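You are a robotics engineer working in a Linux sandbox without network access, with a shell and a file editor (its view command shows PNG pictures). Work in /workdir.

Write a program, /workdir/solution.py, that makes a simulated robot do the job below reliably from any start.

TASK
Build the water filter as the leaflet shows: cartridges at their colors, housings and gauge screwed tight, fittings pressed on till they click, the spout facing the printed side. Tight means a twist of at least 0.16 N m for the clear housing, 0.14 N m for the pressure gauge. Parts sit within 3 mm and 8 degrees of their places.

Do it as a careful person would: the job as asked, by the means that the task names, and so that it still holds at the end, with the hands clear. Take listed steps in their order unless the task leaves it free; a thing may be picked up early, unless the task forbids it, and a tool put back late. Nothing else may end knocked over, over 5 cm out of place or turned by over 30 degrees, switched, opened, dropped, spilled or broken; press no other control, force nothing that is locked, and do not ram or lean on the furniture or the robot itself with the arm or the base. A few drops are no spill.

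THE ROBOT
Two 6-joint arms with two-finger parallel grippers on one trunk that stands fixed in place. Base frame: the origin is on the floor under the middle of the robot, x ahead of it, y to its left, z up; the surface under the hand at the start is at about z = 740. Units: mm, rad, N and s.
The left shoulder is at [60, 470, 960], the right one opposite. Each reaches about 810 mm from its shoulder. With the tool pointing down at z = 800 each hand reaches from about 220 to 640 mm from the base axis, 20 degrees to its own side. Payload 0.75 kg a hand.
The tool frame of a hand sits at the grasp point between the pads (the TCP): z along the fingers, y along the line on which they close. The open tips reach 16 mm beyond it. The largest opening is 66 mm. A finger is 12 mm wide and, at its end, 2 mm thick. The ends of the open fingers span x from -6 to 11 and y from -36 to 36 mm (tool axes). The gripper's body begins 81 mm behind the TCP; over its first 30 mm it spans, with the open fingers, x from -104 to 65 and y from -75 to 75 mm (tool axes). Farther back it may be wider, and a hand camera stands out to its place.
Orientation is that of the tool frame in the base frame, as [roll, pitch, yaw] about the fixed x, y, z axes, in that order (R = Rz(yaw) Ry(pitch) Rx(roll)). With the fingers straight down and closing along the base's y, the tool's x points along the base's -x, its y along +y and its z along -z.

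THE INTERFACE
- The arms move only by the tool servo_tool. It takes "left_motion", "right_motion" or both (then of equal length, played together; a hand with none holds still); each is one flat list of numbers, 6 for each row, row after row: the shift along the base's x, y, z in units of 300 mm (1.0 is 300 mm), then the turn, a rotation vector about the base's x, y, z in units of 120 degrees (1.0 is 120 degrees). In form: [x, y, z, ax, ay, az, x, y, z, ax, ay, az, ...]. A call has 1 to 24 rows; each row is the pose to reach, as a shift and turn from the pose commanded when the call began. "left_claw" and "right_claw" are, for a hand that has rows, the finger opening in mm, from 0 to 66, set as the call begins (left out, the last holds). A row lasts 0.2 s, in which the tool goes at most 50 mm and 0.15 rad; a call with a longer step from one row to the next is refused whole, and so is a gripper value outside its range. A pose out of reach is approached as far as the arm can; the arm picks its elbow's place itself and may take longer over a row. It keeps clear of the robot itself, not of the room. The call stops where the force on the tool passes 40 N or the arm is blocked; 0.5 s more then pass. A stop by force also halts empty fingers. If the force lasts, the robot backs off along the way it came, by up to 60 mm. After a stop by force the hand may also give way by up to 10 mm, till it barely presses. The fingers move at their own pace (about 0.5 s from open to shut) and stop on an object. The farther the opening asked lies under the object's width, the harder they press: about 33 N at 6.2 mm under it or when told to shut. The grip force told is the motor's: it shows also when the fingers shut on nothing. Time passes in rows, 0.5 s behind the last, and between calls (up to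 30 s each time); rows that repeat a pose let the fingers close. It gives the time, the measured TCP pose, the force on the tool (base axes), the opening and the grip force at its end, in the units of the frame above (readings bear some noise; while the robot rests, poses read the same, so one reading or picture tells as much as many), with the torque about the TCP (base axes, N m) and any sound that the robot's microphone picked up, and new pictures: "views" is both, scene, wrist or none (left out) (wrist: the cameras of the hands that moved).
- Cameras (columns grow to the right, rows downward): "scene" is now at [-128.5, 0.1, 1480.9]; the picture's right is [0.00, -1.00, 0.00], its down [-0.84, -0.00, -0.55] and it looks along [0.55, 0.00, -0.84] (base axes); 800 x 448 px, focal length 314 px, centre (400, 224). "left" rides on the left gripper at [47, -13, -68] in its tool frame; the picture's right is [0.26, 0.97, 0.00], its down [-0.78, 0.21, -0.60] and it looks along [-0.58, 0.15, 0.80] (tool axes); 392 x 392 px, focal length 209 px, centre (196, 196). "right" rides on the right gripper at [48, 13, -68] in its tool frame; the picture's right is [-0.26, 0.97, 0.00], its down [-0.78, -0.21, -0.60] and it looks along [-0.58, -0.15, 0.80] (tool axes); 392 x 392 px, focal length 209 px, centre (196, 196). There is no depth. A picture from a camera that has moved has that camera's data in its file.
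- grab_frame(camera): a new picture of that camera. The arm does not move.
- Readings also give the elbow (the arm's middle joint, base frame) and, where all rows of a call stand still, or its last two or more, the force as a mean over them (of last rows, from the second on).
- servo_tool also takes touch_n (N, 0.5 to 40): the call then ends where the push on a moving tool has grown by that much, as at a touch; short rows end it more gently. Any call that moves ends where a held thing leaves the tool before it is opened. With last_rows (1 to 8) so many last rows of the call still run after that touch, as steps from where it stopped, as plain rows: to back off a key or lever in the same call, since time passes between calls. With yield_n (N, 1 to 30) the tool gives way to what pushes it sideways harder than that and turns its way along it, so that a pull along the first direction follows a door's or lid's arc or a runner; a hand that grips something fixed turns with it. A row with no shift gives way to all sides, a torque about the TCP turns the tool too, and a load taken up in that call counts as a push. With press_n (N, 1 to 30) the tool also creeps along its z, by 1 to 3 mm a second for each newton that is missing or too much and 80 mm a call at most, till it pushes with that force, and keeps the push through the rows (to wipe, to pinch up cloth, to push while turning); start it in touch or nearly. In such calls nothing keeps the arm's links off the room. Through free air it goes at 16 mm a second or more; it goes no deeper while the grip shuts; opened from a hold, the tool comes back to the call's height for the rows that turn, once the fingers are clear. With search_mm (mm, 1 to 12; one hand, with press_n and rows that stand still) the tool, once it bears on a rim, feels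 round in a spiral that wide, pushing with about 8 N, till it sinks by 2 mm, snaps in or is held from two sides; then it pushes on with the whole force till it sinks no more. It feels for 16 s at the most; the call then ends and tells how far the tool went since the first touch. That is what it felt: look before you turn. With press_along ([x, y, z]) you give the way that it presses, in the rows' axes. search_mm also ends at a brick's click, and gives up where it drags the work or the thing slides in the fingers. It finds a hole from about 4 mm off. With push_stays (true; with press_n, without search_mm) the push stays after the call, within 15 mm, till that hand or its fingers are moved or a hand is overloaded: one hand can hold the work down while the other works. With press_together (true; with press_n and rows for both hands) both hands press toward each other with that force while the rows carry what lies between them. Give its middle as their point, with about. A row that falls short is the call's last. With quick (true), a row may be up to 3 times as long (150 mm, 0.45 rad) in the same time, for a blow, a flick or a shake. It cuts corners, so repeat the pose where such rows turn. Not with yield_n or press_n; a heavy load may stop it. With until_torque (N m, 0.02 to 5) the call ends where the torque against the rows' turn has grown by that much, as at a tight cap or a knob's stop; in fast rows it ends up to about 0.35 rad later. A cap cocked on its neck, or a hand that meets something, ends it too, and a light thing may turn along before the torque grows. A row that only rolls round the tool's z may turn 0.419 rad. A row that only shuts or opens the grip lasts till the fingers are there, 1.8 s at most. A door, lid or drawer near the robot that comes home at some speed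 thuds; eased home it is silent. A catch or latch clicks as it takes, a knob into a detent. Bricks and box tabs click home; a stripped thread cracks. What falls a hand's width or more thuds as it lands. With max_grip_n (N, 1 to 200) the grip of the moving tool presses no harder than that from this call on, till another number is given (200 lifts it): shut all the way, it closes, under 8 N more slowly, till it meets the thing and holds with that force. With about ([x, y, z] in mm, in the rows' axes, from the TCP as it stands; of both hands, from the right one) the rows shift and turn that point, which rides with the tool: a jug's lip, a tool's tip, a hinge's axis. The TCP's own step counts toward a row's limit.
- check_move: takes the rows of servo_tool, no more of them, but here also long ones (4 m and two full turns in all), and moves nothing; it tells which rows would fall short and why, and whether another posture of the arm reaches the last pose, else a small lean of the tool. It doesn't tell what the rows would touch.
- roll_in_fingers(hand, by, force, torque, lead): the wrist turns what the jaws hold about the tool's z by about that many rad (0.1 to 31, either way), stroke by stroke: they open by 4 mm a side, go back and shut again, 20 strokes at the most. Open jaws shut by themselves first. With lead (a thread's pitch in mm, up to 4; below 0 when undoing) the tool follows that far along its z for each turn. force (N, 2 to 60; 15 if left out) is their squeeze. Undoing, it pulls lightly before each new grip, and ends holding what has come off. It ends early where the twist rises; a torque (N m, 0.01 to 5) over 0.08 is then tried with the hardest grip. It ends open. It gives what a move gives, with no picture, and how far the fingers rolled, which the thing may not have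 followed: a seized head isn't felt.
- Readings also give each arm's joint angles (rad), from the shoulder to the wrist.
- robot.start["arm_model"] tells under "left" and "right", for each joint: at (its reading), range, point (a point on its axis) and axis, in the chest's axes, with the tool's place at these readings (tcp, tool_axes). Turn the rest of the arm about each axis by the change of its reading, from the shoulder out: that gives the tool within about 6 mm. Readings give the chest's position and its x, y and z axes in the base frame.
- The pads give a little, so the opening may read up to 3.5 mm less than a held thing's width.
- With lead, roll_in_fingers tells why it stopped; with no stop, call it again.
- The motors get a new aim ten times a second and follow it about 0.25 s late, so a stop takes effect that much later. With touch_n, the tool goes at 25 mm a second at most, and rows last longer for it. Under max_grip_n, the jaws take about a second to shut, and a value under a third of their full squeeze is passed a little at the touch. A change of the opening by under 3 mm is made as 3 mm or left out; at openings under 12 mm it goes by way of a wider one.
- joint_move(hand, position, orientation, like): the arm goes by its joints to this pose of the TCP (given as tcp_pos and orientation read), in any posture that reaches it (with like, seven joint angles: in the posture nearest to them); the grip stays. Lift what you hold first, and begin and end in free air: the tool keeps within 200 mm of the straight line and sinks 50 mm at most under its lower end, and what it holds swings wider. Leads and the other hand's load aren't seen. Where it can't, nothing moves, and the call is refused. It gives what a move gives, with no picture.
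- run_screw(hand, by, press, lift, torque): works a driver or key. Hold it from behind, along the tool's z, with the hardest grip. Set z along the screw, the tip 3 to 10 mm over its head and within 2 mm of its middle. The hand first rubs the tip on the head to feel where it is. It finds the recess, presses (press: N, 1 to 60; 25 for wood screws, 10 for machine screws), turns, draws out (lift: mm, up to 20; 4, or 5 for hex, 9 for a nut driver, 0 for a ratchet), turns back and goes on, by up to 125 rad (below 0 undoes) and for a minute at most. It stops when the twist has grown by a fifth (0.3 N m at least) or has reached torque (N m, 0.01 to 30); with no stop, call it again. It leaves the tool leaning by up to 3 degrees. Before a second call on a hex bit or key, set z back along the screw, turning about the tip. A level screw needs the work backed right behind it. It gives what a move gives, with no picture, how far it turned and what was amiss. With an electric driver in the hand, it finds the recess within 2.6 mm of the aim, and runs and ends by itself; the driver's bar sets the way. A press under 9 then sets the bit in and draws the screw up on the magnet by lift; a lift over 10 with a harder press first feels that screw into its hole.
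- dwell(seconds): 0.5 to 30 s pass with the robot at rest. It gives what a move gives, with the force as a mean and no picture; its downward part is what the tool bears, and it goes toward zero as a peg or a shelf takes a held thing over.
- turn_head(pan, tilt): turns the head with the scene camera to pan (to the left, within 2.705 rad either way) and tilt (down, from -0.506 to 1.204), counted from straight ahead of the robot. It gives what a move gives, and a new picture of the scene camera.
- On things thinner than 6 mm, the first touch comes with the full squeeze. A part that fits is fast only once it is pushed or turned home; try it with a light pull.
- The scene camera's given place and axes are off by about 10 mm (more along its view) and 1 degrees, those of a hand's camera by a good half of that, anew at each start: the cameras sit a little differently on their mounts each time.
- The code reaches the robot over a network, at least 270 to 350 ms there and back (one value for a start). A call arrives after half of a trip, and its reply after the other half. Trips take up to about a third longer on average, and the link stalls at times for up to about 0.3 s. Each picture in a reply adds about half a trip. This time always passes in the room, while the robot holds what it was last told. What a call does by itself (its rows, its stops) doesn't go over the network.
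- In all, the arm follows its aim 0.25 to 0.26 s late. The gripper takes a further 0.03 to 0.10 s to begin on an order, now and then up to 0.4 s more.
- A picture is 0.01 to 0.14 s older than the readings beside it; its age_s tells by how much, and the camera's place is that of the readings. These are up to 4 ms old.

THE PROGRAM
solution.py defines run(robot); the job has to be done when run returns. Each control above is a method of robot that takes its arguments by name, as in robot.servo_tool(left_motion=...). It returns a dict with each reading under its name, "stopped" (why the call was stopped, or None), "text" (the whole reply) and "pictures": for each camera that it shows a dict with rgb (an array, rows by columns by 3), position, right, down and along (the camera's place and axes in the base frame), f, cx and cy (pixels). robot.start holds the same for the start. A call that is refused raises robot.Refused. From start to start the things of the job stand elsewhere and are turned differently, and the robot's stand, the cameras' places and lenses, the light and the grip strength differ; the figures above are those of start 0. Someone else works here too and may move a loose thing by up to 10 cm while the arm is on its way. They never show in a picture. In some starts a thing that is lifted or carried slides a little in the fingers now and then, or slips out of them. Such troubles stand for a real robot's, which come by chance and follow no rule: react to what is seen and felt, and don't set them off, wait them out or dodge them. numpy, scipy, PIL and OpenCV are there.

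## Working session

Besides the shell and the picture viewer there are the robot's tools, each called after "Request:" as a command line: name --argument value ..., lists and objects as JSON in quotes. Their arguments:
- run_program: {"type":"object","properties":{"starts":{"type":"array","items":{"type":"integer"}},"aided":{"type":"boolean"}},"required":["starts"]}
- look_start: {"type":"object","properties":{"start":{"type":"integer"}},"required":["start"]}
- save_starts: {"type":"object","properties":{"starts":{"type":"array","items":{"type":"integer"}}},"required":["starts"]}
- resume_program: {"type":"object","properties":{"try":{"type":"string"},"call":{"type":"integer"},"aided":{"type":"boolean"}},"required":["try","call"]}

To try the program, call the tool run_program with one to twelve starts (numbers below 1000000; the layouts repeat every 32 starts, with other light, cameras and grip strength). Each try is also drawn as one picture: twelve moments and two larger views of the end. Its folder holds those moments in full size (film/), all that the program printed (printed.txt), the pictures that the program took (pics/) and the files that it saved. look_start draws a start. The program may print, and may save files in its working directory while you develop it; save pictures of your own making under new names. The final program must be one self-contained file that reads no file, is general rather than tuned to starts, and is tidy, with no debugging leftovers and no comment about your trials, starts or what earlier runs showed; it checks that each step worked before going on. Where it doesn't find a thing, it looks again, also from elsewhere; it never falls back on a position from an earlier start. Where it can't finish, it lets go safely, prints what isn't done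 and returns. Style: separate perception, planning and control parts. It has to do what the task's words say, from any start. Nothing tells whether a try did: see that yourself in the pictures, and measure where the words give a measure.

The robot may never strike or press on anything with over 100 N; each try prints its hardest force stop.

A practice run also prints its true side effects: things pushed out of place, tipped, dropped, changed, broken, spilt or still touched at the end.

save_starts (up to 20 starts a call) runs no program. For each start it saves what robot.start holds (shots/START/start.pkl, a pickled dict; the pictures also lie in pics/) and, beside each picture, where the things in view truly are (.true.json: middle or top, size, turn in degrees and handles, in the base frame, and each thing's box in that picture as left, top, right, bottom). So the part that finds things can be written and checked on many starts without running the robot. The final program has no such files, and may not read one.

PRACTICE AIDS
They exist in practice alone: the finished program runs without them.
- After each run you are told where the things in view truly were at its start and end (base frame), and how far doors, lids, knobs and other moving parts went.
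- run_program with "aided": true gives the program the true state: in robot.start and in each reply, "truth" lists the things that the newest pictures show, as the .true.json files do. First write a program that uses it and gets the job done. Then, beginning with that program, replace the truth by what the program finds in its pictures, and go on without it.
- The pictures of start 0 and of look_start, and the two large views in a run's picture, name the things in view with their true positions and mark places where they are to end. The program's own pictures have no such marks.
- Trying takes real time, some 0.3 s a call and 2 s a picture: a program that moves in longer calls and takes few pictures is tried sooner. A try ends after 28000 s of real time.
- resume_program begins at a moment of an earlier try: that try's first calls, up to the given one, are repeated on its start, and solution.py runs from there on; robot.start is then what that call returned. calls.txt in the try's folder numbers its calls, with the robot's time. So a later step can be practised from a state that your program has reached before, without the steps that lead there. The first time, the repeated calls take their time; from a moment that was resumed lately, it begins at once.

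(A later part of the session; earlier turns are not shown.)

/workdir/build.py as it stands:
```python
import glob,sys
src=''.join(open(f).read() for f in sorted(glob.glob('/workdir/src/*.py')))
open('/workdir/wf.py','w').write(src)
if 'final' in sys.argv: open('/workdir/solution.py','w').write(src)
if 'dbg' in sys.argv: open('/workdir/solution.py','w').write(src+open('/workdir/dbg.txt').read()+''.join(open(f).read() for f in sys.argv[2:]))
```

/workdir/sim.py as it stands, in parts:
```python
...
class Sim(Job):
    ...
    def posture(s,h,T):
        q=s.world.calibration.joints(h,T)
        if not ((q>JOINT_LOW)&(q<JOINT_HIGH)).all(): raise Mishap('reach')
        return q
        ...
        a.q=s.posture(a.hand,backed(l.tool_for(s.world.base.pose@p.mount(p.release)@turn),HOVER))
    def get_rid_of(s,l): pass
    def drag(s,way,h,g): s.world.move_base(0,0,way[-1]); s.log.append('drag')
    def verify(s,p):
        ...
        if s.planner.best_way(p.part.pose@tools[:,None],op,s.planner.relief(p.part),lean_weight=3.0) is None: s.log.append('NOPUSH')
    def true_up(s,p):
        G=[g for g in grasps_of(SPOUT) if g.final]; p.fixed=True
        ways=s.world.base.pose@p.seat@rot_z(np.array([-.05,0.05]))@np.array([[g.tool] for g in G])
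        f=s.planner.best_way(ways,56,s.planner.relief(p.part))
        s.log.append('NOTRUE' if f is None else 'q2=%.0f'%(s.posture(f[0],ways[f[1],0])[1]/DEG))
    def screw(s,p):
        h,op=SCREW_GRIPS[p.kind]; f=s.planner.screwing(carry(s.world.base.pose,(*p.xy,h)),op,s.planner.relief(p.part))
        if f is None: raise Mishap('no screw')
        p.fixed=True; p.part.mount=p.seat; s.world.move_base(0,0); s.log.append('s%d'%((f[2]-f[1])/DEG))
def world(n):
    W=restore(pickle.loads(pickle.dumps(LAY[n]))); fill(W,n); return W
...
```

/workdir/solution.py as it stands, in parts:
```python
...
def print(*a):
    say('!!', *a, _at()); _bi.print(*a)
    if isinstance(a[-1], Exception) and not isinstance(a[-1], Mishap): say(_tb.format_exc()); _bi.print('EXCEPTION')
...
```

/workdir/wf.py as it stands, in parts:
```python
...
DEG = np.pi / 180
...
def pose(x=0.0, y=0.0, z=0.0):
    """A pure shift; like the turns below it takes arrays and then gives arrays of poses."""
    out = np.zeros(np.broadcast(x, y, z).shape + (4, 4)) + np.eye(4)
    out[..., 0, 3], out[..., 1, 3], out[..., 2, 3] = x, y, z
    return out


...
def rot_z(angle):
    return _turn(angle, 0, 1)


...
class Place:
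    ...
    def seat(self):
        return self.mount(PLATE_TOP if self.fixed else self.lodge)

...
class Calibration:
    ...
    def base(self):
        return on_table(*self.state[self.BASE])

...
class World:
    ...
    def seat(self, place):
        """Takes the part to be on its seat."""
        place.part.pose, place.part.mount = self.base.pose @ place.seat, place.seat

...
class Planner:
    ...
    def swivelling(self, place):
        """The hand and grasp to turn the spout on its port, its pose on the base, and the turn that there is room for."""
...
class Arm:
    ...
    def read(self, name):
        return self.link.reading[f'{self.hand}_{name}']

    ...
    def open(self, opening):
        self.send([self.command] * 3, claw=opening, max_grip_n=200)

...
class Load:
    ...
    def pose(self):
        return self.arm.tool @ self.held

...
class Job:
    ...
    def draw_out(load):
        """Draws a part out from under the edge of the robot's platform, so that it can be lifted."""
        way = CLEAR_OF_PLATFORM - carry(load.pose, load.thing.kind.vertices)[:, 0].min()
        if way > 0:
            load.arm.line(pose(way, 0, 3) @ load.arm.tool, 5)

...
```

```bash
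cd /workdir && for i in $(seq 1 56); do pgrep -f sim.py >/dev/null || break; sleep 10; done; python3 - <<'E'
import re
for f in ('simA.txt','simB.txt'):
    for b in open(f).read().split('== ')[1:]:
        L=b.strip().split('\n'); last=L[-1].split()
        print(L[0],[l[:50] for l in L[1:-1] if 'built' not in l],last[0],'drag*%d'%last.count('drag'),[w for w in last if w.startswith(('NO','nolook','q2','spou'))],last[-1])
E
```

```text
0 [] ['Traceback (most recent call last):', '  File "/workdir/sim.py", line 66, in <module>', "    t0=time.time(); W=world(n); print('==',n,[t.ki", '                                                  ', '  File "/workdir/wf.py", line 2088, in run', '    if not self.persist(lambda: self.advance(place', '           ~~~~~~~~~~~~^^^^^^^^^^^^^^^^^^^^^^^^^^^', '  File "/workdir/wf.py", line 2099, in persist', '    if step():', '       ~~~~^^', '  File "/workdir/wf.py", line 2088, in <lambda>', '    if not self.persist(lambda: self.advance(place', '                                ~~~~~~~~~~~~^^^^^^', '  File "/workdir/wf.py", line 2409, in advance', '    self.fetch(place)', '    ~~~~~~~~~~^^^^^^^', '  File "/workdir/wf.py", line 2426, in fetch', '    self.shift([thing for thing in things if thing', '    ~~~~~~~~~~^^^^^^^^^^^^^^^^^^^^^^^^^^^^^^^^^^^^', '  File "/workdir/wf.py", line 2346, in shift', '    self.draw_out(load)', '    ~~~~~~~~~~~~~^^^^^^', '  File "/workdir/wf.py", line 2298, in draw_out', '    way = CLEAR_OF_PLATFORM - carry(load.pose, loa', '                                    ^^^^^^^^^', '  File "/workdir/wf.py", line 2060, in pose', '    return self.arm.tool @ self.held', '           ^^^^^^^^^^^^^'] AttributeError: drag*0 [] 'tool'
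16 [] ['Traceback (most recent call last):', '  File "/workdir/sim.py", line 66, in <module>', "    t0=time.time(); W=world(n); print('==',n,[t.ki", '                                                  ', '  File "/workdir/wf.py", line 2085, in run', '    self.persist(self.position_base, 5)', '    ~~~~~~~~~~~~^^^^^^^^^^^^^^^^^^^^^^^', '  File "/workdir/wf.py", line 2099, in persist', '    if step():', '       ~~~~^^', '  File "/workdir/wf.py", line 2379, in position_ba', '    self.shift(blockers[:1], self.place_of(blocker', '    ~~~~~~~~~~^^^^^^^^^^^^^^^^^^^^^^^^^^^^^^^^^^^^', '  File "/workdir/wf.py", line 2346, in shift', '    self.draw_out(load)', '    ~~~~~~~~~~~~~^^^^^^', '  File "/workdir/wf.py", line 2298, in draw_out', '    way = CLEAR_OF_PLATFORM - carry(load.pose, loa', '                                    ^^^^^^^^^', '  File "/workdir/wf.py", line 2060, in pose', '    return self.arm.tool @ self.held', '           ^^^^^^^^^^^^^'] AttributeError: drag*0 [] 'tool'
```

```bash
cd /workdir && python3 - <<'E'
s=open('sim.py').read()
s=s.replace("    def get_rid_of(s,l): pass","    def get_rid_of(s,l): pass\n    def draw_out(s,l): pass")
a=s.index("    def true_up"); b=s.index("    def screw")
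s=s[:a]+'''    def true_up(s,p):
        p.fixed=True
        for e in (-6,6):
            p.part.mount=p.seat@rot_z(e*DEG); f=s.planner.swivelling(p)
            s.log.append('NOTRUE' if f is None else 'q2=%.0f/%.0f'%(s.posture(f[0],s.world.base.pose@f[2]@f[1].tool)[1]/DEG,f[3]/DEG))
'''+s[b:]
open('sim.py','w').write(s)
E
cat > simsum.py <<'E'
for f in ('simA.txt','simB.txt'):
    for b in open(f).read().split('== ')[1:]:
        L=b.strip().split('\n'); last=L[-1].split()
        print(L[0],[l[:50] for l in L[1:-1] if 'built' not in l][:3],last[0],'drag*%d'%last.count('drag'),[w for w in last if w.startswith(('NO','nolook','q2','spou'))],last[-1])
E
(python3 sim.py $(seq 0 15) > simA.txt 2>&1 &) ; sleep 2; (python3 sim.py $(seq 16 31) > simB.txt 2>&1 &) ; sleep 120; python3 simsum.py
```

```text
0 [] [] 25 drag*1 ['spou:r10>None', 'q2=60/6', 'q2=43/-6'] 118s
16 [] [] 25 drag*1 ['spou:r7>None', 'q2=55/6', 'q2=56/-6'] 108s
```

```bash
cd /workdir && python3 build.py dbg
```

```text
(no output)
```

Request:
run_program --starts '[82,32,33,35,37,38,40,43,44,45,47,48]' --aided true

```text
start 82: the program ran to its end; ended at 2812 s after 1523 calls; force stops 0; side effects: none; picture: runs/042_start82/film.png
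truly, at the start (base frame, mm): filter base middle [403.0, 4.0, 775.0], turned -123.0 degrees; rubber seal middle [206.0, 203.0, 744.0], turned -3.0 degrees; white cartridge middle [338.0, 284.0, 785.0], turned 60.0 degrees; blue centering cap middle [214.0, -25.0, 748.0], turned 171.0 degrees; rubber seal middle [257.0, 261.0, 744.0], turned 36.0 degrees; black cartridge middle [632.0, 289.0, 785.0], turned -89.0 degrees; blue centering cap middle [425.0, 334.0, 748.0], turned -12.0 degrees; rubber seal middle [239.0, 341.0, 744.0], turned 107.0 degrees; orange cartridge middle [456.0, 213.0, 785.0], turned -163.0 degrees; blue centering cap middle [319.0, 410.0, 748.0], turned -113.0 degrees; inlet elbow middle [217.0, -197.0, 749.0], turned 145.0 degrees; red port cap middle [242.0, -323.0, 749.0], turned 11.0 degrees; green flow knob middle [387.0, -233.0, 751.0], turned -61.0 degrees; pressure gauge middle [316.0, -249.0, 756.0], turned -32.0 degrees; clear housing middle [534.0, -264.0, 768.0], turned -90.0 degrees; clear housing middle [460.0, -316.0, 805.0], turned -87.0 degrees
truly, at the end (base frame, mm): filter base middle [338.0, 46.0, 775.0], turned -84.0 degrees; white cartridge middle [358.0, 136.0, 834.0], turned 52.0 degrees; blue centering cap middle [374.0, -39.0, 882.0], turned -62.0 degrees; black cartridge middle [365.0, 49.0, 834.0], turned -129.0 degrees; orange cartridge middle [374.0, -40.0, 834.0], turned -172.0 degrees; inlet elbow middle [281.0, 173.0, 781.0], turned -84.0 degrees; red port cap middle [294.0, 41.0, 776.0], turned -120.0 degrees; green flow knob middle [300.0, -20.0, 777.0], turned -71.0 degrees; pressure gauge middle [288.0, 103.0, 782.0], turned 169.0 degrees; clear housing middle [366.0, 48.0, 832.0], turned -99.0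 degrees; clear housing middle [357.0, 136.0, 832.0], turned -67.0 degrees; clear housing middle [375.0, -39.0, 832.0], turned -8.0 degrees; chrome spout middle [289.0, -82.0, 833.0], turned -91.0 degrees
The filter is built.

start 32: the program ran to its end; ended at 3223 s after 1753 calls; force stops 0; side effects: none; picture: runs/042_start32/film.png
truly, at the start (base frame, mm): filter base middle [432.0, 58.0, 775.0], turned -90.0 degrees; rubber seal middle [306.0, 459.0, 744.0], turned -147.0 degrees; white cartridge middle [601.0, 367.0, 785.0], turned 104.0 degrees; blue centering cap middle [289.0, 189.0, 748.0], turned -48.0 degrees; rubber seal middle [408.0, 413.0, 744.0], turned 44.0 degrees; black cartridge middle [635.0, 476.0, 785.0], turned 85.0 degrees; blue centering cap middle [351.0, 335.0, 748.0], turned -115.0 degrees; rubber seal middle [271.0, 365.0, 744.0], turned 120.0 degrees; orange cartridge middle [609.0, 171.0, 785.0], turned -153.0 degrees; blue centering cap middle [513.0, 328.0, 748.0], turned 21.0 degrees; inlet elbow middle [235.0, 102.0, 749.0], turned -106.0 degrees; red port cap middle [288.0, 48.0, 749.0], turned -126.0 degrees; green flow knob middle [309.0, -224.0, 751.0], turned -172.0 degrees; pressure gauge middle [396.0, -260.0, 756.0], turned 146.0 degrees; clear housing middle [599.0, -63.0, 768.0], turned 103.0 degrees; clear housing middle [666.0, -195.0, 768.0], turned -10.0 degrees
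truly, at the end (base frame, mm): filter base middle [374.0, 131.0, 775.0], turned -79.0 degrees; white cartridge middle [385.0, 223.0, 834.0], turned 84.0 degrees; black cartridge middle [401.0, 136.0, 834.0], turned 37.0 degrees; orange cartridge middle [418.0, 50.0, 834.0], turned -173.0 degrees; inlet elbow middle [306.0, 253.0, 781.0], turned -79.0 degrees; red port cap middle [331.0, 123.0, 776.0], turned -175.0 degrees; green flow knob middle [342.0, 62.0, 777.0], turned -161.0 degrees; pressure gauge middle [319.0, 184.0, 782.0], turned 117.0 degrees; clear housing middle [401.0, 136.0, 832.0], turned -22.0 degrees; clear housing middle [418.0, 50.0, 832.0], turned -8.0 degrees; clear housing middle [385.0, 223.0, 832.0], turned 23.0 degrees; chrome spout middle [336.0, -3.0, 833.0], turned -78.0 degrees
Mishap: the inlet elbow is not where it was
Mishap: the inlet elbow is not where it was
Mishap: stopped in row 9 (left hand): the held thing left the tool; the commanded pose is now the measured one
Mishap: the black cartridge of stage 2 does not go on
The filter is built.

start 33: the program ran to its end; ended at 2626 s after 1473 calls; force stops 0; side effects: none; picture: runs/042_start33/film.png
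truly, at the start (base frame, mm): filter base middle [479.0, -22.0, 775.0], turned 90.0 degrees; rubber seal middle [359.0, 66.0, 744.0], turned -109.0 degrees; white cartridge middle [670.0, 236.0, 785.0], turned -91.0 degrees; blue centering cap middle [622.0, 14.0, 748.0], turned 171.0 degrees; rubber seal middle [412.0, 159.0, 744.0], turned -4.0 degrees; black cartridge middle [638.0, 518.0, 785.0], turned -148.0 degrees; blue centering cap middle [506.0, 291.0, 748.0], turned 7.0 degrees; rubber seal middle [359.0, 215.0, 744.0], turned 110.0 degrees; orange cartridge middle [526.0, 219.0, 785.0], turned 51.0 degrees; blue centering cap middle [630.0, 370.0, 748.0], turned 87.0 degrees; inlet elbow middle [341.0, -77.0, 749.0], turned 48.0 degrees; red port cap middle [455.0, -232.0, 749.0], turned -111.0 degrees; green flow knob middle [346.0, 2.0, 751.0], turned 5.0 degrees; pressure gauge middle [579.0, -228.0, 756.0], turned 129.0 degrees; clear housing middle [633.0, -125.0, 768.0], turned 176.0 degrees; clear housing middle [728.0, -257.0, 768.0], turned -133.0 degrees
truly, at the end (base frame, mm): filter base middle [374.0, -23.0, 775.0], turned 87.0 degrees; white cartridge middle [342.0, -110.0, 834.0], turned -139.0 degrees; black cartridge middle [346.0, -22.0, 834.0], turned 149.0 degrees; orange cartridge middle [350.0, 66.0, 834.0], turned 21.0 degrees; inlet elbow middle [412.0, -158.0, 781.0], turned 87.0 degrees; red port cap middle [418.0, -25.0, 776.0], turned -69.0 degrees; green flow knob middle [421.0, 37.0, 777.0], turned -176.0 degrees; pressure gauge middle [415.0, -87.0, 782.0], turned 156.0 degrees; clear housing middle [342.0, -110.0, 832.0], turned 12.0 degrees; clear housing middle [346.0, -22.0, 832.0], turned 73.0 degrees;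 clear housing middle [350.0, 66.0, 832.0], turned -19.0 degrees; chrome spout middle [441.0, 96.0, 833.0], turned 81.0 degrees
Mishap: the green flow knob is not where it was
The filter is built.

start 35: the program ran to its end; ended at 2899 s after 1570 calls; force stops 0; side effects: none; picture: runs/042_start35/film.png
truly, at the start (base frame, mm): filter base middle [429.0, -41.0, 775.0], turned 175.0 degrees; rubber seal middle [589.0, 182.0, 744.0], turned -179.0 degrees; white cartridge middle [389.0, 231.0, 785.0], turned -54.0 degrees; blue centering cap middle [269.0, 103.0, 748.0], turned 14.0 degrees; rubber seal middle [426.0, 349.0, 744.0], turned -48.0 degrees; black cartridge middle [266.0, 304.0, 785.0], turned 88.0 degrees; blue centering cap middle [523.0, 255.0, 748.0], turned -27.0 degrees; rubber seal middle [272.0, 230.0, 744.0], turned 73.0 degrees; orange cartridge middle [497.0, 165.0, 785.0], turned -12.0 degrees; blue centering cap middle [518.0, 345.0, 748.0], turned -41.0 degrees; inlet elbow middle [361.0, -155.0, 749.0], turned -10.0 degrees; red port cap middle [245.0, -256.0, 749.0], turned 28.0 degrees; green flow knob middle [288.0, -187.0, 751.0], turned -142.0 degrees; pressure gauge middle [502.0, -337.0, 756.0], turned -65.0 degrees; clear housing middle [554.0, -209.0, 768.0], turned 50.0 degrees; clear housing middle [651.0, -329.0, 768.0], turned -170.0 degrees
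truly, at the end (base frame, mm): filter base middle [323.0, 11.0, 775.0], turned 98.0 degrees; white cartridge middle [308.0, -80.0, 834.0], turned -90.0 degrees; black cartridge middle [295.0, 7.0, 834.0], turned 67.0 degrees; orange cartridge middle [282.0, 94.0, 834.0], turned -33.0 degrees; green flow knob middle [357.0, 79.0, 777.0], turned 89.0 degrees; pressure gauge middle [375.0, -44.0, 782.0], turned -27.0 degrees; clear housing middle [282.0, 94.0, 832.0], turned 169.0 degrees; clear housing middle [295.0, 7.0, 832.0], turned -26.0 degrees; clear housing middle [308.0, -80.0, 832.0], turned -22.0 degrees; chrome spout middle [366.0, 142.0, 833.0], turned 96.0 degrees
Mishap: the green flow knob is not where it was
Mishap: a pose is out of reach
The filter is built.

start 37: the program ran to its end; ended at 2516 s after 1418 calls; force stops 0; side effects: none; picture: runs/042_start37/film.png
truly, at the start (base frame, mm): filter base middle [498.0, 158.0, 775.0], turned 88.0 degrees; rubber seal middle [306.0, 224.0, 744.0], turned -114.0 degrees; white cartridge middle [578.0, 425.0, 785.0], turned 167.0 degrees; blue centering cap middle [426.0, 389.0, 748.0], turned -157.0 degrees; rubber seal middle [341.0, 329.0, 744.0], turned 37.0 degrees; black cartridge middle [668.0, 489.0, 785.0], turned 129.0 degrees; blue centering cap middle [373.0, 159.0, 748.0], turned 98.0 degrees; rubber seal middle [336.0, 428.0, 744.0], turned 52.0 degrees; orange cartridge middle [661.0, 291.0, 785.0], turned 37.0 degrees; blue centering cap middle [382.0, 543.0, 748.0], turned 109.0 degrees; inlet elbow middle [292.0, 95.0, 749.0], turned 75.0 degrees; red port cap middle [371.0, 74.0, 749.0], turned 23.0 degrees; green flow knob middle [379.0, -3.0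, 751.0], turned 65.0 degrees; pressure gauge middle [403.0, -75.0, 756.0], turned -178.0 degrees; clear housing middle [587.0, -69.0, 768.0], turned -158.0 degrees; clear housing middle [644.0, -173.0, 768.0], turned 175.0 degrees
truly, at the end (base frame, mm): filter base middle [496.0, 249.0, 775.0], turned 65.0 degrees; white cartridge middle [434.0, 181.0, 834.0], turned 95.0 degrees; rubber seal middle [471.0, 260.0, 785.0], turned 48.0 degrees; black cartridge middle [470.0, 260.0, 834.0], turned 105.0 degrees; orange cartridge middle [507.0, 340.0, 834.0], turned 42.0 degrees; inlet elbow middle [481.0, 110.0, 781.0], turned 65.0 degrees; pressure gauge middle [510.0, 174.0, 782.0], turned -143.0 degrees; clear housing middle [434.0, 180.0, 832.0], turned 18.0 degrees; clear housing middle [471.0, 260.0, 832.0], turned -24.0 degrees; clear housing middle [507.0, 340.0, 832.0], turned -23.0 degrees; chrome spout middle [603.0, 335.0, 833.0], turned 61.0 degrees
The filter is built.

start 38: the program ran to its end; ended at 2579 s after 1488 calls; force stops 0; side effects: none; picture: runs/042_start38/film.png
truly, at the start (base frame, mm): filter base middle [370.0, -18.0, 775.0], turned 120.0 degrees; rubber seal middle [370.0, 363.0, 744.0], turned -166.0 degrees; white cartridge middle [366.0, 208.0, 785.0], turned -15.0 degrees; blue centering cap middle [281.0, 256.0, 748.0], turned 158.0 degrees; rubber seal middle [347.0, 288.0, 744.0], turned -158.0 degrees; black cartridge middle [507.0, 336.0, 785.0], turned 95.0 degrees; blue centering cap middle [461.0, 193.0, 748.0], turned 64.0 degrees; rubber seal middle [470.0, 469.0, 744.0], turned 118.0 degrees; orange cartridge middle [585.0, 136.0, 785.0], turned 163.0 degrees; blue centering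 cap middle [629.0, 341.0, 748.0], turned -168.0 degrees; inlet elbow middle [262.0, -286.0, 749.0], turned 101.0 degrees; red port cap middle [360.0, -450.0, 749.0], turned 6.0 degrees; green flow knob middle [485.0, -419.0, 751.0], turned 44.0 degrees; pressure gauge middle [326.0, -313.0, 756.0], turned -70.0 degrees; clear housing middle [547.0, -230.0, 768.0], turned 0.0 degrees; clear housing middle [498.0, -310.0, 768.0], turned 167.0 degrees
truly, at the end (base frame, mm): filter base middle [330.0, 19.0, 775.0], turned 77.0 degrees; white cartridge middle [283.0, -60.0, 834.0], turned -42.0 degrees; black cartridge middle [303.0, 26.0, 834.0], turned 53.0 degrees; orange cartridge middle [323.0, 112.0, 834.0], turned 136.0 degrees; inlet elbow middle [344.0, -120.0, 781.0], turned 76.0 degrees; green flow knob middle [387.0, 70.0, 777.0], turned 136.0 degrees; pressure gauge middle [359.0, -51.0, 782.0], turned -37.0 degrees; clear housing middle [322.0, 111.0, 832.0], turned -130.0 degrees; clear housing middle [303.0, 25.0, 832.0], turned -28.0 degrees; clear housing middle [283.0, -60.0, 832.0], turned -28.0 degrees; chrome spout middle [418.0, 126.0, 833.0], turned 77.0 degrees
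The filter is built.

start 40: the program ran to its end; ended at 2662 s after 1543 calls; force stops 0; side effects: none; picture: runs/042_start40/film.png
truly, at the start (base frame, mm): filter base middle [491.0, 57.0, 775.0], turned 69.0 degrees; rubber seal middle [566.0, 282.0, 744.0], turned 41.0 degrees; white cartridge middle [485.0, 462.0, 785.0], turned -145.0 degrees; blue centering cap middle [317.0, 204.0, 748.0], turned -58.0 degrees; rubber seal middle [355.0, 334.0, 744.0], turned 176.0 degrees; black cartridge middle [580.0, 454.0, 785.0], turned 36.0 degrees; blue centering cap middle [272.0, 131.0, 748.0], turned 2.0 degrees; rubber seal middle [353.0, 537.0, 744.0], turned -151.0 degrees; orange cartridge middle [536.0, 380.0, 785.0], turned -95.0 degrees; blue centering cap middle [449.0, 577.0, 748.0], turned 34.0 degrees; inlet elbow middle [323.0, -194.0, 749.0], turned -139.0 degrees; red port cap middle [456.0, -394.0, 749.0], turned -125.0 degrees; green flow knob middle [253.0, 49.0, 751.0], turned -13.0 degrees; pressure gauge middle [393.0, -188.0, 756.0], turned 56.0 degrees; clear housing middle [489.0, -167.0, 805.0], turned 11.0 degrees; clear housing middle [640.0, -219.0, 768.0], turned -177.0 degrees
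truly, at the end (base frame, mm): filter base middle [368.0, 35.0, 775.0], turned 60.0 degrees; white cartridge middle [300.0, -28.0, 834.0], turned 171.0 degrees; black cartridge middle [344.0, 49.0, 834.0], turned -8.0 degrees; orange cartridge middle [388.0, 125.0, 834.0], turned -141.0 degrees; inlet elbow middle [338.0, -102.0, 781.0], turned 52.0 degrees; red port cap middle [406.0, 12.0, 776.0], turned 38.0 degrees; green flow knob middle [438.0, 66.0, 777.0], turned 121.0 degrees; pressure gauge middle [375.0, -41.0, 782.0], turned -35.0 degrees; clear housing middle [300.0, -27.0, 832.0], turned 26.0 degrees; clear housing middle [344.0, 49.0, 832.0], turned 117.0 degrees; clear housing middle [389.0, 125.0, 832.0], turned -76.0 degrees; chrome spout middle [484.0, 111.0, 833.0], turned 60.0 degrees
Mishap: the base is not where it was
The filter is built.

start 43: the program ran to its end; ended at 2623 s after 1346 calls; force stops 0; side effects: none; picture: runs/042_start43/film.png
truly, at the start (base frame, mm): filter base middle [437.0, 0.0, 775.0], turned -87.0 degrees; rubber seal middle [489.0, 236.0, 744.0], turned -36.0 degrees; white cartridge middle [511.0, 328.0, 785.0], turned -73.0 degrees; blue centering cap middle [294.0, 42.0, 748.0], turned -155.0 degrees; rubber seal middle [360.0, 383.0, 744.0], turned 121.0 degrees; black cartridge middle [643.0, 368.0, 785.0], turned -64.0 degrees; blue centering cap middle [329.0, 311.0, 748.0], turned 173.0 degrees; rubber seal middle [610.0, 206.0, 744.0], turned 156.0 degrees; orange cartridge middle [380.0, 224.0, 785.0], turned 110.0 degrees; blue centering cap middle [437.0, 407.0, 748.0], turned 148.0 degrees; inlet elbow middle [462.0, -448.0, 749.0], turned 168.0 degrees; red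 port cap middle [315.0, -232.0, 749.0], turned -159.0 degrees; green flow knob middle [298.0, -66.0, 751.0], turned 132.0 degrees; pressure gauge middle [382.0, -241.0, 756.0], turned 165.0 degrees; clear housing middle [559.0, -135.0, 768.0], turned 140.0 degrees; clear housing middle [502.0, -348.0, 768.0], turned 41.0 degrees
truly, at the end (base frame, mm): filter base middle [381.0, 168.0, 775.0], turned -68.0 degrees; white cartridge middle [374.0, 261.0, 834.0], turned -96.0 degrees; black cartridge middle [407.0, 179.0, 834.0], turned -85.0 degrees; orange cartridge middle [442.0, 98.0, 834.0], turned 55.0 degrees; blue centering cap middle [442.0, 98.0, 882.0], turned 110.0 degrees; inlet elbow middle [290.0, 274.0, 781.0], turned -67.0 degrees; red port cap middle [341.0, 152.0, 776.0], turned -2.0 degrees; green flow knob middle [364.0, 94.0, 777.0], turned 157.0 degrees; pressure gauge middle [317.0, 209.0, 782.0], turned -82.0 degrees; clear housing middle [407.0, 179.0, 832.0], turned -88.0 degrees; clear housing middle [374.0, 260.0, 832.0], turned 4.0 degrees; clear housing middle [810.0, -500.0, 769.0], turned 157.0 degrees; chrome spout middle [344.0, -439.0, 752.0], turned 125.0 degrees
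Mishap: stopped in row 8 (right hand): the held thing left the tool; the commanded pose is now the measured one
Mishap: stopped in row 9 (right hand): the held thing left the tool; the commanded pose is now the measured one
Mishap: no hand can take the clear housing
Mishap: no hand can take the clear housing
Mishap: no hand can take the clear housing
Mishap: no hand can take the clear housing
Mishap: no hand can take the clear housing
Mishap: no hand can take the clear housing
Mishap: no hand can take the clear housing
Mishap: no hand can take the clear housing
Mishap: no hand can take the clear housing
Not done, or not surely: clear housing of stage 3, spout

start 44: the program ran to its end; ended at 2901 s after 1644 calls; force stops 0; side effects: none; picture: runs/042_start44/film.png
truly, at the start (base frame, mm): filter base middle [455.0, 50.0, 775.0], turned -90.0 degrees; rubber seal middle [347.0, -11.0, 744.0], turned 79.0 degrees; white cartridge middle [445.0, 393.0, 785.0], turned 5.0 degrees; blue centering cap middle [596.0, 29.0, 748.0], turned 140.0 degrees; rubber seal middle [258.0, 240.0, 744.0], turned 80.0 degrees; black cartridge middle [632.0, 392.0, 785.0], turned 63.0 degrees; blue centering cap middle [409.0, 481.0, 748.0], turned -38.0 degrees; rubber seal middle [387.0, 366.0, 744.0], turned 141.0 degrees; orange cartridge middle [458.0, 286.0, 785.0], turned -87.0 degrees; blue centering cap middle [285.0, 151.0, 748.0], turned 33.0 degrees; inlet elbow middle [241.0, -100.0, 749.0], turned 78.0 degrees; red port cap middle [260.0, -272.0, 749.0], turned -22.0 degrees; green flow knob middle [661.0, -337.0, 751.0], turned 57.0 degrees; pressure gauge middle [309.0, -212.0, 756.0], turned 94.0 degrees; clear housing middle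 [527.0, -164.0, 768.0], turned 161.0 degrees; clear housing middle [456.0, -282.0, 768.0], turned -23.0 degrees
truly, at the end (base frame, mm): filter base middle [419.0, 180.0, 775.0], turned -73.0 degrees; white cartridge middle [420.0, 273.0, 834.0], turned -11.0 degrees; black cartridge middle [446.0, 189.0, 834.0], turned 36.0 degrees; orange cartridge middle [472.0, 105.0, 834.0], turned 119.0 degrees; inlet elbow middle [338.0, 294.0, 781.0], turned -73.0 degrees; red port cap middle [377.0, 167.0, 776.0], turned -35.0 degrees; green flow knob middle [396.0, 108.0, 777.0], turned 105.0 degrees; pressure gauge middle [359.0, 226.0, 782.0], turned 65.0 degrees; clear housing middle [446.0, 188.0, 832.0], turned -12.0 degrees; clear housing middle [420.0, 272.0, 832.0], turned -104.0 degrees; clear housing middle [472.0, 104.0, 832.0], turned -11.0 degrees; chrome spout middle [397.0, 43.0, 833.0], turned -72.0 degrees
Mishap: stopped in row 7 (left hand): the held thing left the tool; the commanded pose is now the measured one
Mishap: stopped in row 6 (right hand): the held thing left the tool; the commanded pose is now the measured one
The filter is built.

start 45: the program ran to its end; ended at 2653 s after 1507 calls; force stops 1, the hardest at 40 N; side effects: none; picture: runs/042_start45/film.png
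truly, at the start (base frame, mm): filter base middle [505.0, 0.0, 775.0], turned -90.0 degrees; rubber seal middle [378.0, 120.0, 744.0], turned 35.0 degrees; white cartridge middle [529.0, 258.0, 785.0], turned -161.0 degrees; blue centering cap middle [382.0, 7.0, 748.0], turned -123.0 degrees; rubber seal middle [403.0, 201.0, 744.0], turned -11.0 degrees; black cartridge middle [378.0, 386.0, 785.0], turned 106.0 degrees; blue centering cap middle [609.0, 351.0, 748.0], turned 56.0 degrees; rubber seal middle [540.0, 330.0, 744.0], turned -35.0 degrees; orange cartridge middle [629.0, 185.0, 785.0], turned -150.0 degrees; blue centering cap middle [356.0, 493.0, 748.0], turned 4.0 degrees; inlet elbow middle [292.0, -77.0, 749.0], turned 74.0 degrees; red port cap middle [378.0, -189.0, 749.0], turned 29.0 degrees; green flow knob middle [382.0, -253.0, 751.0], turned -82.0 degrees; pressure gauge middle [480.0, -298.0, 756.0], turned -81.0 degrees; clear housing middle [590.0, -223.0, 768.0], turned -116.0 degrees; clear housing middle [499.0, -227.0, 805.0], turned -80.0 degrees
truly, at the end (base frame, mm): filter base middle [345.0, 142.0, 775.0], turned -90.0 degrees; white cartridge middle [372.0, 230.0, 834.0], turned -176.0 degrees; black cartridge middle [373.0, 142.0, 834.0], turned 76.0 degrees; orange cartridge middle [373.0, 55.0, 834.0], turned -179.0 degrees; inlet elbow middle [300.0, 274.0, 781.0], turned -90.0 degrees; red port cap middle [301.0, 141.0, 776.0], turned -151.0 degrees; green flow knob middle [301.0, 79.0, 777.0], turned -67.0 degrees; pressure gauge middle [300.0, 203.0, 782.0], turned 10.0 degrees; clear housing middle [373.0, 54.0, 832.0], turned -104.0 degrees; clear housing middle [372.0, 230.0, 832.0], turned -20.0 degrees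; clear housing middle [373.0, 142.0, 832.0], turned -120.0 degrees; chrome spout middle [284.0, 18.0, 833.0], turned -90.0 degrees
The filter is built.

start 47: the program ran to its end; ended at 2558 s after 1384 calls; force stops 0; side effects: none; picture: runs/042_start47/film.png
truly, at the start (base frame, mm): filter base middle [389.0, 25.0, 775.0], turned -85.0 degrees; rubber seal middle [254.0, 138.0, 744.0], turned 90.0 degrees; white cartridge middle [489.0, 358.0, 785.0], turned 5.0 degrees; blue centering cap middle [249.0, -38.0, 748.0], turned -164.0 degrees; rubber seal middle [338.0, 282.0, 744.0], turned -156.0 degrees; black cartridge middle [516.0, 516.0, 785.0], turned 87.0 degrees; blue centering cap middle [428.0, 237.0, 748.0], turned 22.0 degrees; rubber seal middle [283.0, 376.0, 744.0], turned -114.0 degrees; orange cartridge middle [519.0, 253.0, 785.0], turned -68.0 degrees; blue centering cap middle [235.0, 82.0, 748.0], turned 88.0 degrees; inlet elbow middle [239.0, -187.0, 749.0], turned 96.0 degrees; red port cap middle [528.0, -24.0, 749.0], turned 28.0 degrees; green flow knob middle [532.0, -200.0, 751.0], turned -150.0 degrees; pressure gauge middle [354.0, -305.0, 756.0], turned 163.0 degrees; clear housing middle [423.0, -221.0, 768.0], turned 173.0 degrees; clear housing middle [535.0, -363.0, 768.0], turned -43.0 degrees
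truly, at the end (base frame, mm): filter base middle [371.0, 48.0, 775.0], turned -90.0 degrees; white cartridge middle [400.0, 136.0, 834.0], turned -26.0 degrees; black cartridge middle [399.0, 47.0, 834.0], turned 27.0 degrees; orange cartridge middle [399.0, -40.0, 834.0], turned 95.0 degrees; blue centering cap middle [399.0, -40.0, 882.0], turned -32.0 degrees; inlet elbow middle [327.0, 181.0, 781.0], turned -89.0 degrees; red port cap middle [327.0, 48.0, 776.0], turned 42.0 degrees; green flow knob middle [327.0, -14.0, 777.0], turned -105.0 degrees; pressure gauge middle [327.0, 110.0, 782.0], turned 28.0 degrees; clear housing middle [399.0, 136.0, 832.0], turned -75.0 degrees; clear housing middle [399.0, -40.0, 832.0], turned 90.0 degrees; clear housing middle [399.0, 48.0, 832.0], turned -1.0 degrees; chrome spout middle [309.0, -76.0, 833.0], turned -90.0 degrees
The filter is built.

start 48: the program ran to its end; ended at 2846 s after 1558 calls; force stops 0; side effects: none; picture: runs/042_start48/film.png
truly, at the start (base frame, mm): filter base middle [459.0, 88.0, 775.0], turned -59.0 degrees; rubber seal middle [268.0, 98.0, 744.0], turned 179.0 degrees; white cartridge middle [370.0, 440.0, 785.0], turned -162.0 degrees; blue centering cap middle [287.0, 511.0, 748.0], turned 72.0 degrees; rubber seal middle [375.0, 293.0, 744.0], turned -5.0 degrees; black cartridge middle [497.0, 390.0, 785.0], turned 89.0 degrees; blue centering cap middle [362.0, 538.0, 748.0], turned -109.0 degrees; rubber seal middle [508.0, 461.0, 744.0], turned -54.0 degrees; orange cartridge middle [471.0, 305.0, 785.0], turned -40.0 degrees; blue centering cap middle [286.0, 440.0, 748.0], turned 83.0 degrees; inlet elbow middle [369.0, -379.0, 749.0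], turned 102.0 degrees; red port cap middle [392.0, -117.0, 749.0], turned -99.0 degrees; green flow knob middle [267.0, 40.0, 751.0], turned -132.0 degrees; pressure gauge middle [304.0, -170.0, 756.0], turned 56.0 degrees; clear housing middle [624.0, -130.0, 768.0], turned 6.0 degrees; clear housing middle [667.0, -224.0, 768.0], turned -179.0 degrees
truly, at the end (base frame, mm): filter base middle [379.0, 170.0, 775.0], turned -61.0 degrees; white cartridge middle [362.0, 261.0, 834.0], turned 166.0 degrees; black cartridge middle [404.0, 184.0, 834.0], turned 58.0 degrees; orange cartridge middle [446.0, 106.0, 834.0], turned -71.0 degrees; inlet elbow middle [277.0, 266.0, 781.0], turned -62.0 degrees; red port cap middle [340.0, 149.0, 776.0], turned 38.0 degrees; green flow knob middle [370.0, 95.0, 777.0], turned -149.0 degrees; pressure gauge middle [311.0, 204.0, 782.0], turned 70.0 degrees; clear housing middle [446.0, 106.0, 832.0], turned -82.0 degrees; clear housing middle [404.0, 184.0, 832.0], turned -16.0 degrees; clear housing middle [362.0, 261.0, 832.0], turned -72.0 degrees; chrome spout middle [385.0, 31.0, 833.0], turned -59.0 degrees
Mishap: the rubber seal is not where it was
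Mishap: the blue cap of stage 1 does not go on
Mishap: stopped in row 6 (right hand): the held thing left the tool; the commanded pose is now the measured one
The filter is built.
```

```bash
cd /workdir; python3 simsum.py; for s in 82 33 37 35; do echo "== $s"; awk '/STEP spout part/{f=1} f' runs/042_start$s/t.txt | grep -v "base p" | cut -c1-165; done
```

```text
0 [] [] 25 drag*1 ['spou:r10>None', 'q2=60/6', 'q2=43/-6'] 118s
1 [] [] 25 drag*1 ['spou:r13>1', 'spou:l9>None', 'q2=45/6', 'q2=41/-6'] 79s
2 [] [] 25 drag*1 ['spou:r15>1', 'spou:l10>1', 'spou:l7>None', 'q2=52/6', 'q2=47/-6'] 465s
3 [] [] 23 drag*1 ['spou:r13>1', 'spou:l8>None', 'q2=60/6', 'q2=53/-6'] 339s
4 [] [] 26 drag*1 ['spou:r9>None', 'q2=53/6', 'q2=56/-6'] 164s
5 [] [] 23 drag*1 ['spou:r10>1', 'spou:l7>None', 'q2=46/6', 'q2=42/-6'] 104s
6 [] [] 26 drag*1 ['spou:r18>1', 'spou:r16>1', 'spou:l11>1', 'spou:l8>None', 'q2=62/6', 'q2=61/-6'] 121s
7 [] [] 21 drag*1 ['spou:r7>None', 'q2=25/6', 'q2=26/-6'] 71s
8 [] [] 23 drag*1 ['spou:r15>1', 'spou:l10>1', 'spou:l7>None', 'q2=60/6', 'q2=56/-6'] 83s
9 [] [] 28 drag*1 ['spou:r13>1', 'spou:l11>1', 'spou:l7>None', 'q2=45/6', 'q2=41/-6'] 142s
10 [] [] 23 drag*1 ['spou:r16>1', 'spou:l12>1', 'spou:l7>None', 'q2=58/6', 'q2=54/-6'] 87s
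11 [] [] 26 drag*1 ['spou:r7>None', 'q2=59/6', 'q2=60/-6'] 133s
12 [] [] 25 drag*1 ['spou:r7>None', 'q2=58/6', 'q2=61/-6'] 103s
13 ['spout'] ['Mishap: no spout is in sight', 'Mishap: no spout is in sight', 'Mishap: no spout is in sight'] 24 drag*1 [] 117s
14 [] [] 23 drag*1 ['spou:r7>None', 'q2=27/6', 'q2=28/-6'] 104s
15 [] [] 23 drag*1 ['spou:r8>None', 'q2=32/6', 'q2=33/-6'] 124s
16 [] [] 25 drag*1 ['spou:r7>None', 'q2=55/6', 'q2=56/-6'] 108s
17 [] [] 25 drag*1 ['spou:r10>1', 'spou:l7>None', 'q2=57/6', 'q2=56/-6'] 93s
18 [] [] 22 drag*1 ['spou:r8>None', 'q2=29/6', 'q2=30/-6'] 460s
19 [] [] 24 drag*1 ['spou:r9>None', 'q2=53/6', 'q2=56/-6'] 342s
20 [] [] 26 drag*1 ['spou:r8>None', 'q2=58/6', 'q2=61/-6'] 153s
21 [] [] 25 drag*1 ['spou:r7>None', 'q2=62/6', 'q2=63/-6'] 133s
22 [] [] 27 drag*1 ['spou:r7>None', 'q2=58/6', 'q2=62/-6'] 133s
23 [] [] 27 drag*1 ['spou:r15>1', 'spou:l8>None', 'q2=45/6', 'q2=41/-6'] 110s
24 [] [] 24 drag*1 ['spou:r18>1', 'spou:l13>1', 'spou:l8>None', 'q2=63/6', 'q2=58/-6'] 96s
25 [] [] 26 drag*1 ['spou:r14>1', 'spou:l10>1', 'spou:l7>None', 'q2=58/6', 'q2=54/-6'] 151s
26 [] [] 24 drag*1 ['spou:r11>1', 'spou:l8>None', 'q2=43/6', 'q2=39/-6'] 104s
27 [] [] 26 drag*1 ['spou:r10>1', 'spou:l7>None', 'q2=48/6', 'q2=44/-6'] 135s
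28 [] [] 23 drag*1 ['spou:r12>1', 'spou:l7>None', 'q2=41/6', 'q2=37/-6'] 124s
29 [] [] 26 drag*1 ['spou:r35>2', 'spou:l30>2', 'spou:l27>0', 'spou:l6>None', 'q2=63/6', 'q2=58/-6'] 141s
30 [] [] 26 drag*1 ['spou:r8>None', 'q2=24/6', 'q2=25/-6'] 118s
31 [] [] 24 drag*1 ['spou:r8>None', 'q2=52/6', 'q2=53/-6'] 99s
== 82
STEP spout part   [1407 p158 4089s]
    measure p159 spout ok share 0.73 n46 [  0.1  -0.    0.7  -0.5   0.7 -14. ] est-true [17.1  1.8  0.2] tilt 0/1 Tyaw 1
    sits True [1410 p159 4102s]
STEP spout part seen  [1410 p159 4102s]
    glide left -1.3 [-0.1  0.6  1.3  0.3  0.1 -0.3] F -1.5 [1418 p160 4118s]
    gripped w 33.1 err [-0.2  0.2  0.7  0.1 -0.5 -0. ] q [  44.   29.  121.   95.   32. -136.] [1420 p160 4126s]
STEP spout part   [1427 p160 4171s]
    measure p161 spout ok share 0.71 n39 [ -0.    0.1   0.1  -1.9   0.8 -61.4] est-true [14.2  4.7 -0.4] tilt 0/2 Tyaw 16
    sits True [1430 p161 4185s]
STEP spout part seen  [1430 p161 4185s]
    glide left 0.1 [-0.7 -0.9 -0.1  0.  -0.3 -0.1] F -0.7 [1436 p162 4203s]
    gripped w 33.3 err [ 0.1  0.5  0.5 -0.1 -0.1 -0.6] q [  50.   26.  127.  130.   23. -153.] [1439 p162 4212s]
STEP spout part   [1444 p162 4240s]
    measure p163 spout ok share 0.68 n43 [ 0.1 -0.1  0.3 -0.3  0.7 28.1] est-true [13.1  9.8 -0.2] tilt 0/1 Tyaw 33
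    sits True [1447 p163 4255s]
STEP spout part seen  [1447 p163 4255s]
    glide left 0.3 [ 0.5 -0.9 -0.3  0.1  0.  -0.2] F 0.5 [1453 p164 4268s]
    gripped w 33.1 err [ 0.8  1.   0.8  0.1 -0.3 -0.1] q [  41.   32.  115.   79.   40. -132.] [1456 p164 4278s]
STEP spout part   [1460 p164 4304s]
    measure p165 spout ok share 0.76 n35 [  0.1   0.2   0.9  -0.9   1.4 -15.7] est-true [16.2  1.3  0.4] tilt 0/2 Tyaw 4
    sits True [1463 p165 4318s]
STEP spout part seen  [1463 p165 4318s]
    glide left -0.1 [ 0.1  0.1  0.1  0.2 -0.2  0.1] F -0.1 [1468 p166 4330s]
    gripped w 32.8 err [-0.4 -0.9  0.2  0.3  0.1 -0.1] q [  47.   28.  124.  108.   27. -142.] [1469 p166 4336s]
STEP spout part   [1473 p166 4362s]
    measure p167 spout ok share 0.71 n45 [ 0.1 -0.2 -0.  -0.   1.3 26.8] est-true [15.2  6.1 -0.5] tilt 0/1 Tyaw 20
    sits True [1476 p167 4374s]
STEP spout part seen  [1476 p167 4374s]
    glide left 0.5 [-0.5 -0.5 -0.5  0.2  0.  -0.1] F -0.2 [1486 p168 4389s]
    gripped w 33.1 err [-0.5 -1.1 -0.6  0.1  0.  -0.4] q [  41.   32.  113.   74.   42. -131.] [1487 p168 4397s]
STEP spout part   [1491 p168 4420s]
    measure p169 spout ok share 0.74 n46 [ 0.1 -0.1  0.1  0.1  0.4 -2.8] est-true [16.7 -0.5 -0.4] tilt 0/0 Tyaw -9
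    sits True [1494 p169 4432s]
STEP spout part seen  [1494 p169 4432s]
    glide left 0.1 [ 0.  -0.2 -0.1 -0.  -0.2 -0. ] F 0.2 [1503 p170 4448s]
    gripped w 32.9 err [-0.1 -0.6  0.5  0.2  0.1 -0.1] q [  43.   30.  118.   86.   35. -134.] [1504 p170 4456s]
      heard snap
    press True dz -1.2 F 9.6 ft [7.4, -2.2, 17.3] [1511 p170 4504s]
STEP spout part   [1514 p170 4514s]
    measure p171 spout ok share 0.70 n60 [ 0.1  0.   0.4  0.3  0.5 -0.7] est-true [16.4  0.7 -0.1] tilt 0/1 Tyaw -7
    sits True [1517 p171 4519s]
!! The filter is built. [1523 p171 4529s]
== 33
STEP spout part   [1433 p168 4070s]
    measure p169 spout ok share 0.60 n78 [ 0.4  0.1  0.4  0.2 -0.2  4.7] est-true [-17.2  -0.8  -0.1] tilt 0/0 Tyaw 5
    sits True [1436 p169 4082s]
STEP spout part seen  [1436 p169 4082s]
    glide left 0.3 [-0.8  0.9 -0.3 -0.1 -0.1 -0.2] F -0.6 [1445 p170 4098s]
    gripped w 33.0 err [-0.1 -0.7  0.3  0.  -0.1  0.3] q [-30.  43.  90. -58.  53. 117.] [1449 p170 4107s]
      heard snap
    press True dz -7.4 F 16.7 ft [18.9, -3.1, 22.0] [1461 p170 4185s]
STEP spout part   [1464 p170 4203s]
    measure p171 spout ok share 0.81 n110 [-0.  -0.1  0.2 -0.4 -0.  -6.3] est-true [-16.8   2.9  -0.2] tilt 0/0 Tyaw -6
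    sits True [1467 p171 4208s]
!! The filter is built. [1473 p171 4216s]
== 37
STEP spout part   [1388 p161 3974s]
    measure p162 spout ok share 0.74 n105 [ 0.2 -0.   1.  -0.4 -0.5  4.8] est-true [-17.3   6.7   0.5] tilt 0/1 Tyaw 3
    sits True [1390 p162 3982s]
STEP spout part seen  [1390 p162 3982s]
    glide left -0.4 [ 0.6  0.6  0.4 -0.   0.1 -0.1] F 1.1 [1397 p163 3994s]
    gripped w 33.0 err [ 0.1  0.5  0.6  0.   0.3 -0.3] q [  2.  60.  54. -45.  83. 120.] [1398 p163 4000s]
      heard snap
    press True dz -2.8 F 17.8 ft [11.6, 3.5, 20.0] [1406 p163 4043s]
STEP spout part   [1409 p163 4055s]
    measure p164 spout ok share 0.74 n85 [ 0.  -0.3  0.4 -0.3 -2.  -5.1] est-true [-17.4   9.5  -0.2] tilt 0/2 Tyaw -4
    sits True [1412 p164 4061s]
!! The filter is built. [1418 p164 4070s]
== 35
STEP spout part   [1539 p171 4436s]
    measure p172 spout ok share 0.84 n98 [ 0.2  0.1 -0.   0.2  0.5  3.1] est-true [-16.8  -3.9  -0.5] tilt 0/1 Tyaw 3
    sits True [1542 p172 4448s]
STEP spout part seen  [1542 p172 4448s]
    glide left 0.3 [-0.1 -0.  -0.3 -0.3 -0.   0.2] F -0.9 [1550 p173 4462s]
    gripped w 33.0 err [ 0.1 -0.3 -0.  -0.1 -0.1  0.3] q [-32.  30. 118. -75.  42. 134.] [1551 p173 4470s]
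      heard snap
    press True dz -1.6 F 13.9 ft [6.0, 3.5, 20.6] [1559 p173 4524s]
STEP spout part   [1562 p173 4536s]
    measure p174 spout ok share 0.82 n91 [ 0.  -0.1  0.2  0.1 -0.6 -1.7] est-true [-18.3  -2.2  -0.3] tilt 0/1 Tyaw -2
    sits True [1565 p174 4542s]
!! The filter is built. [1570 p174 4548s]
```

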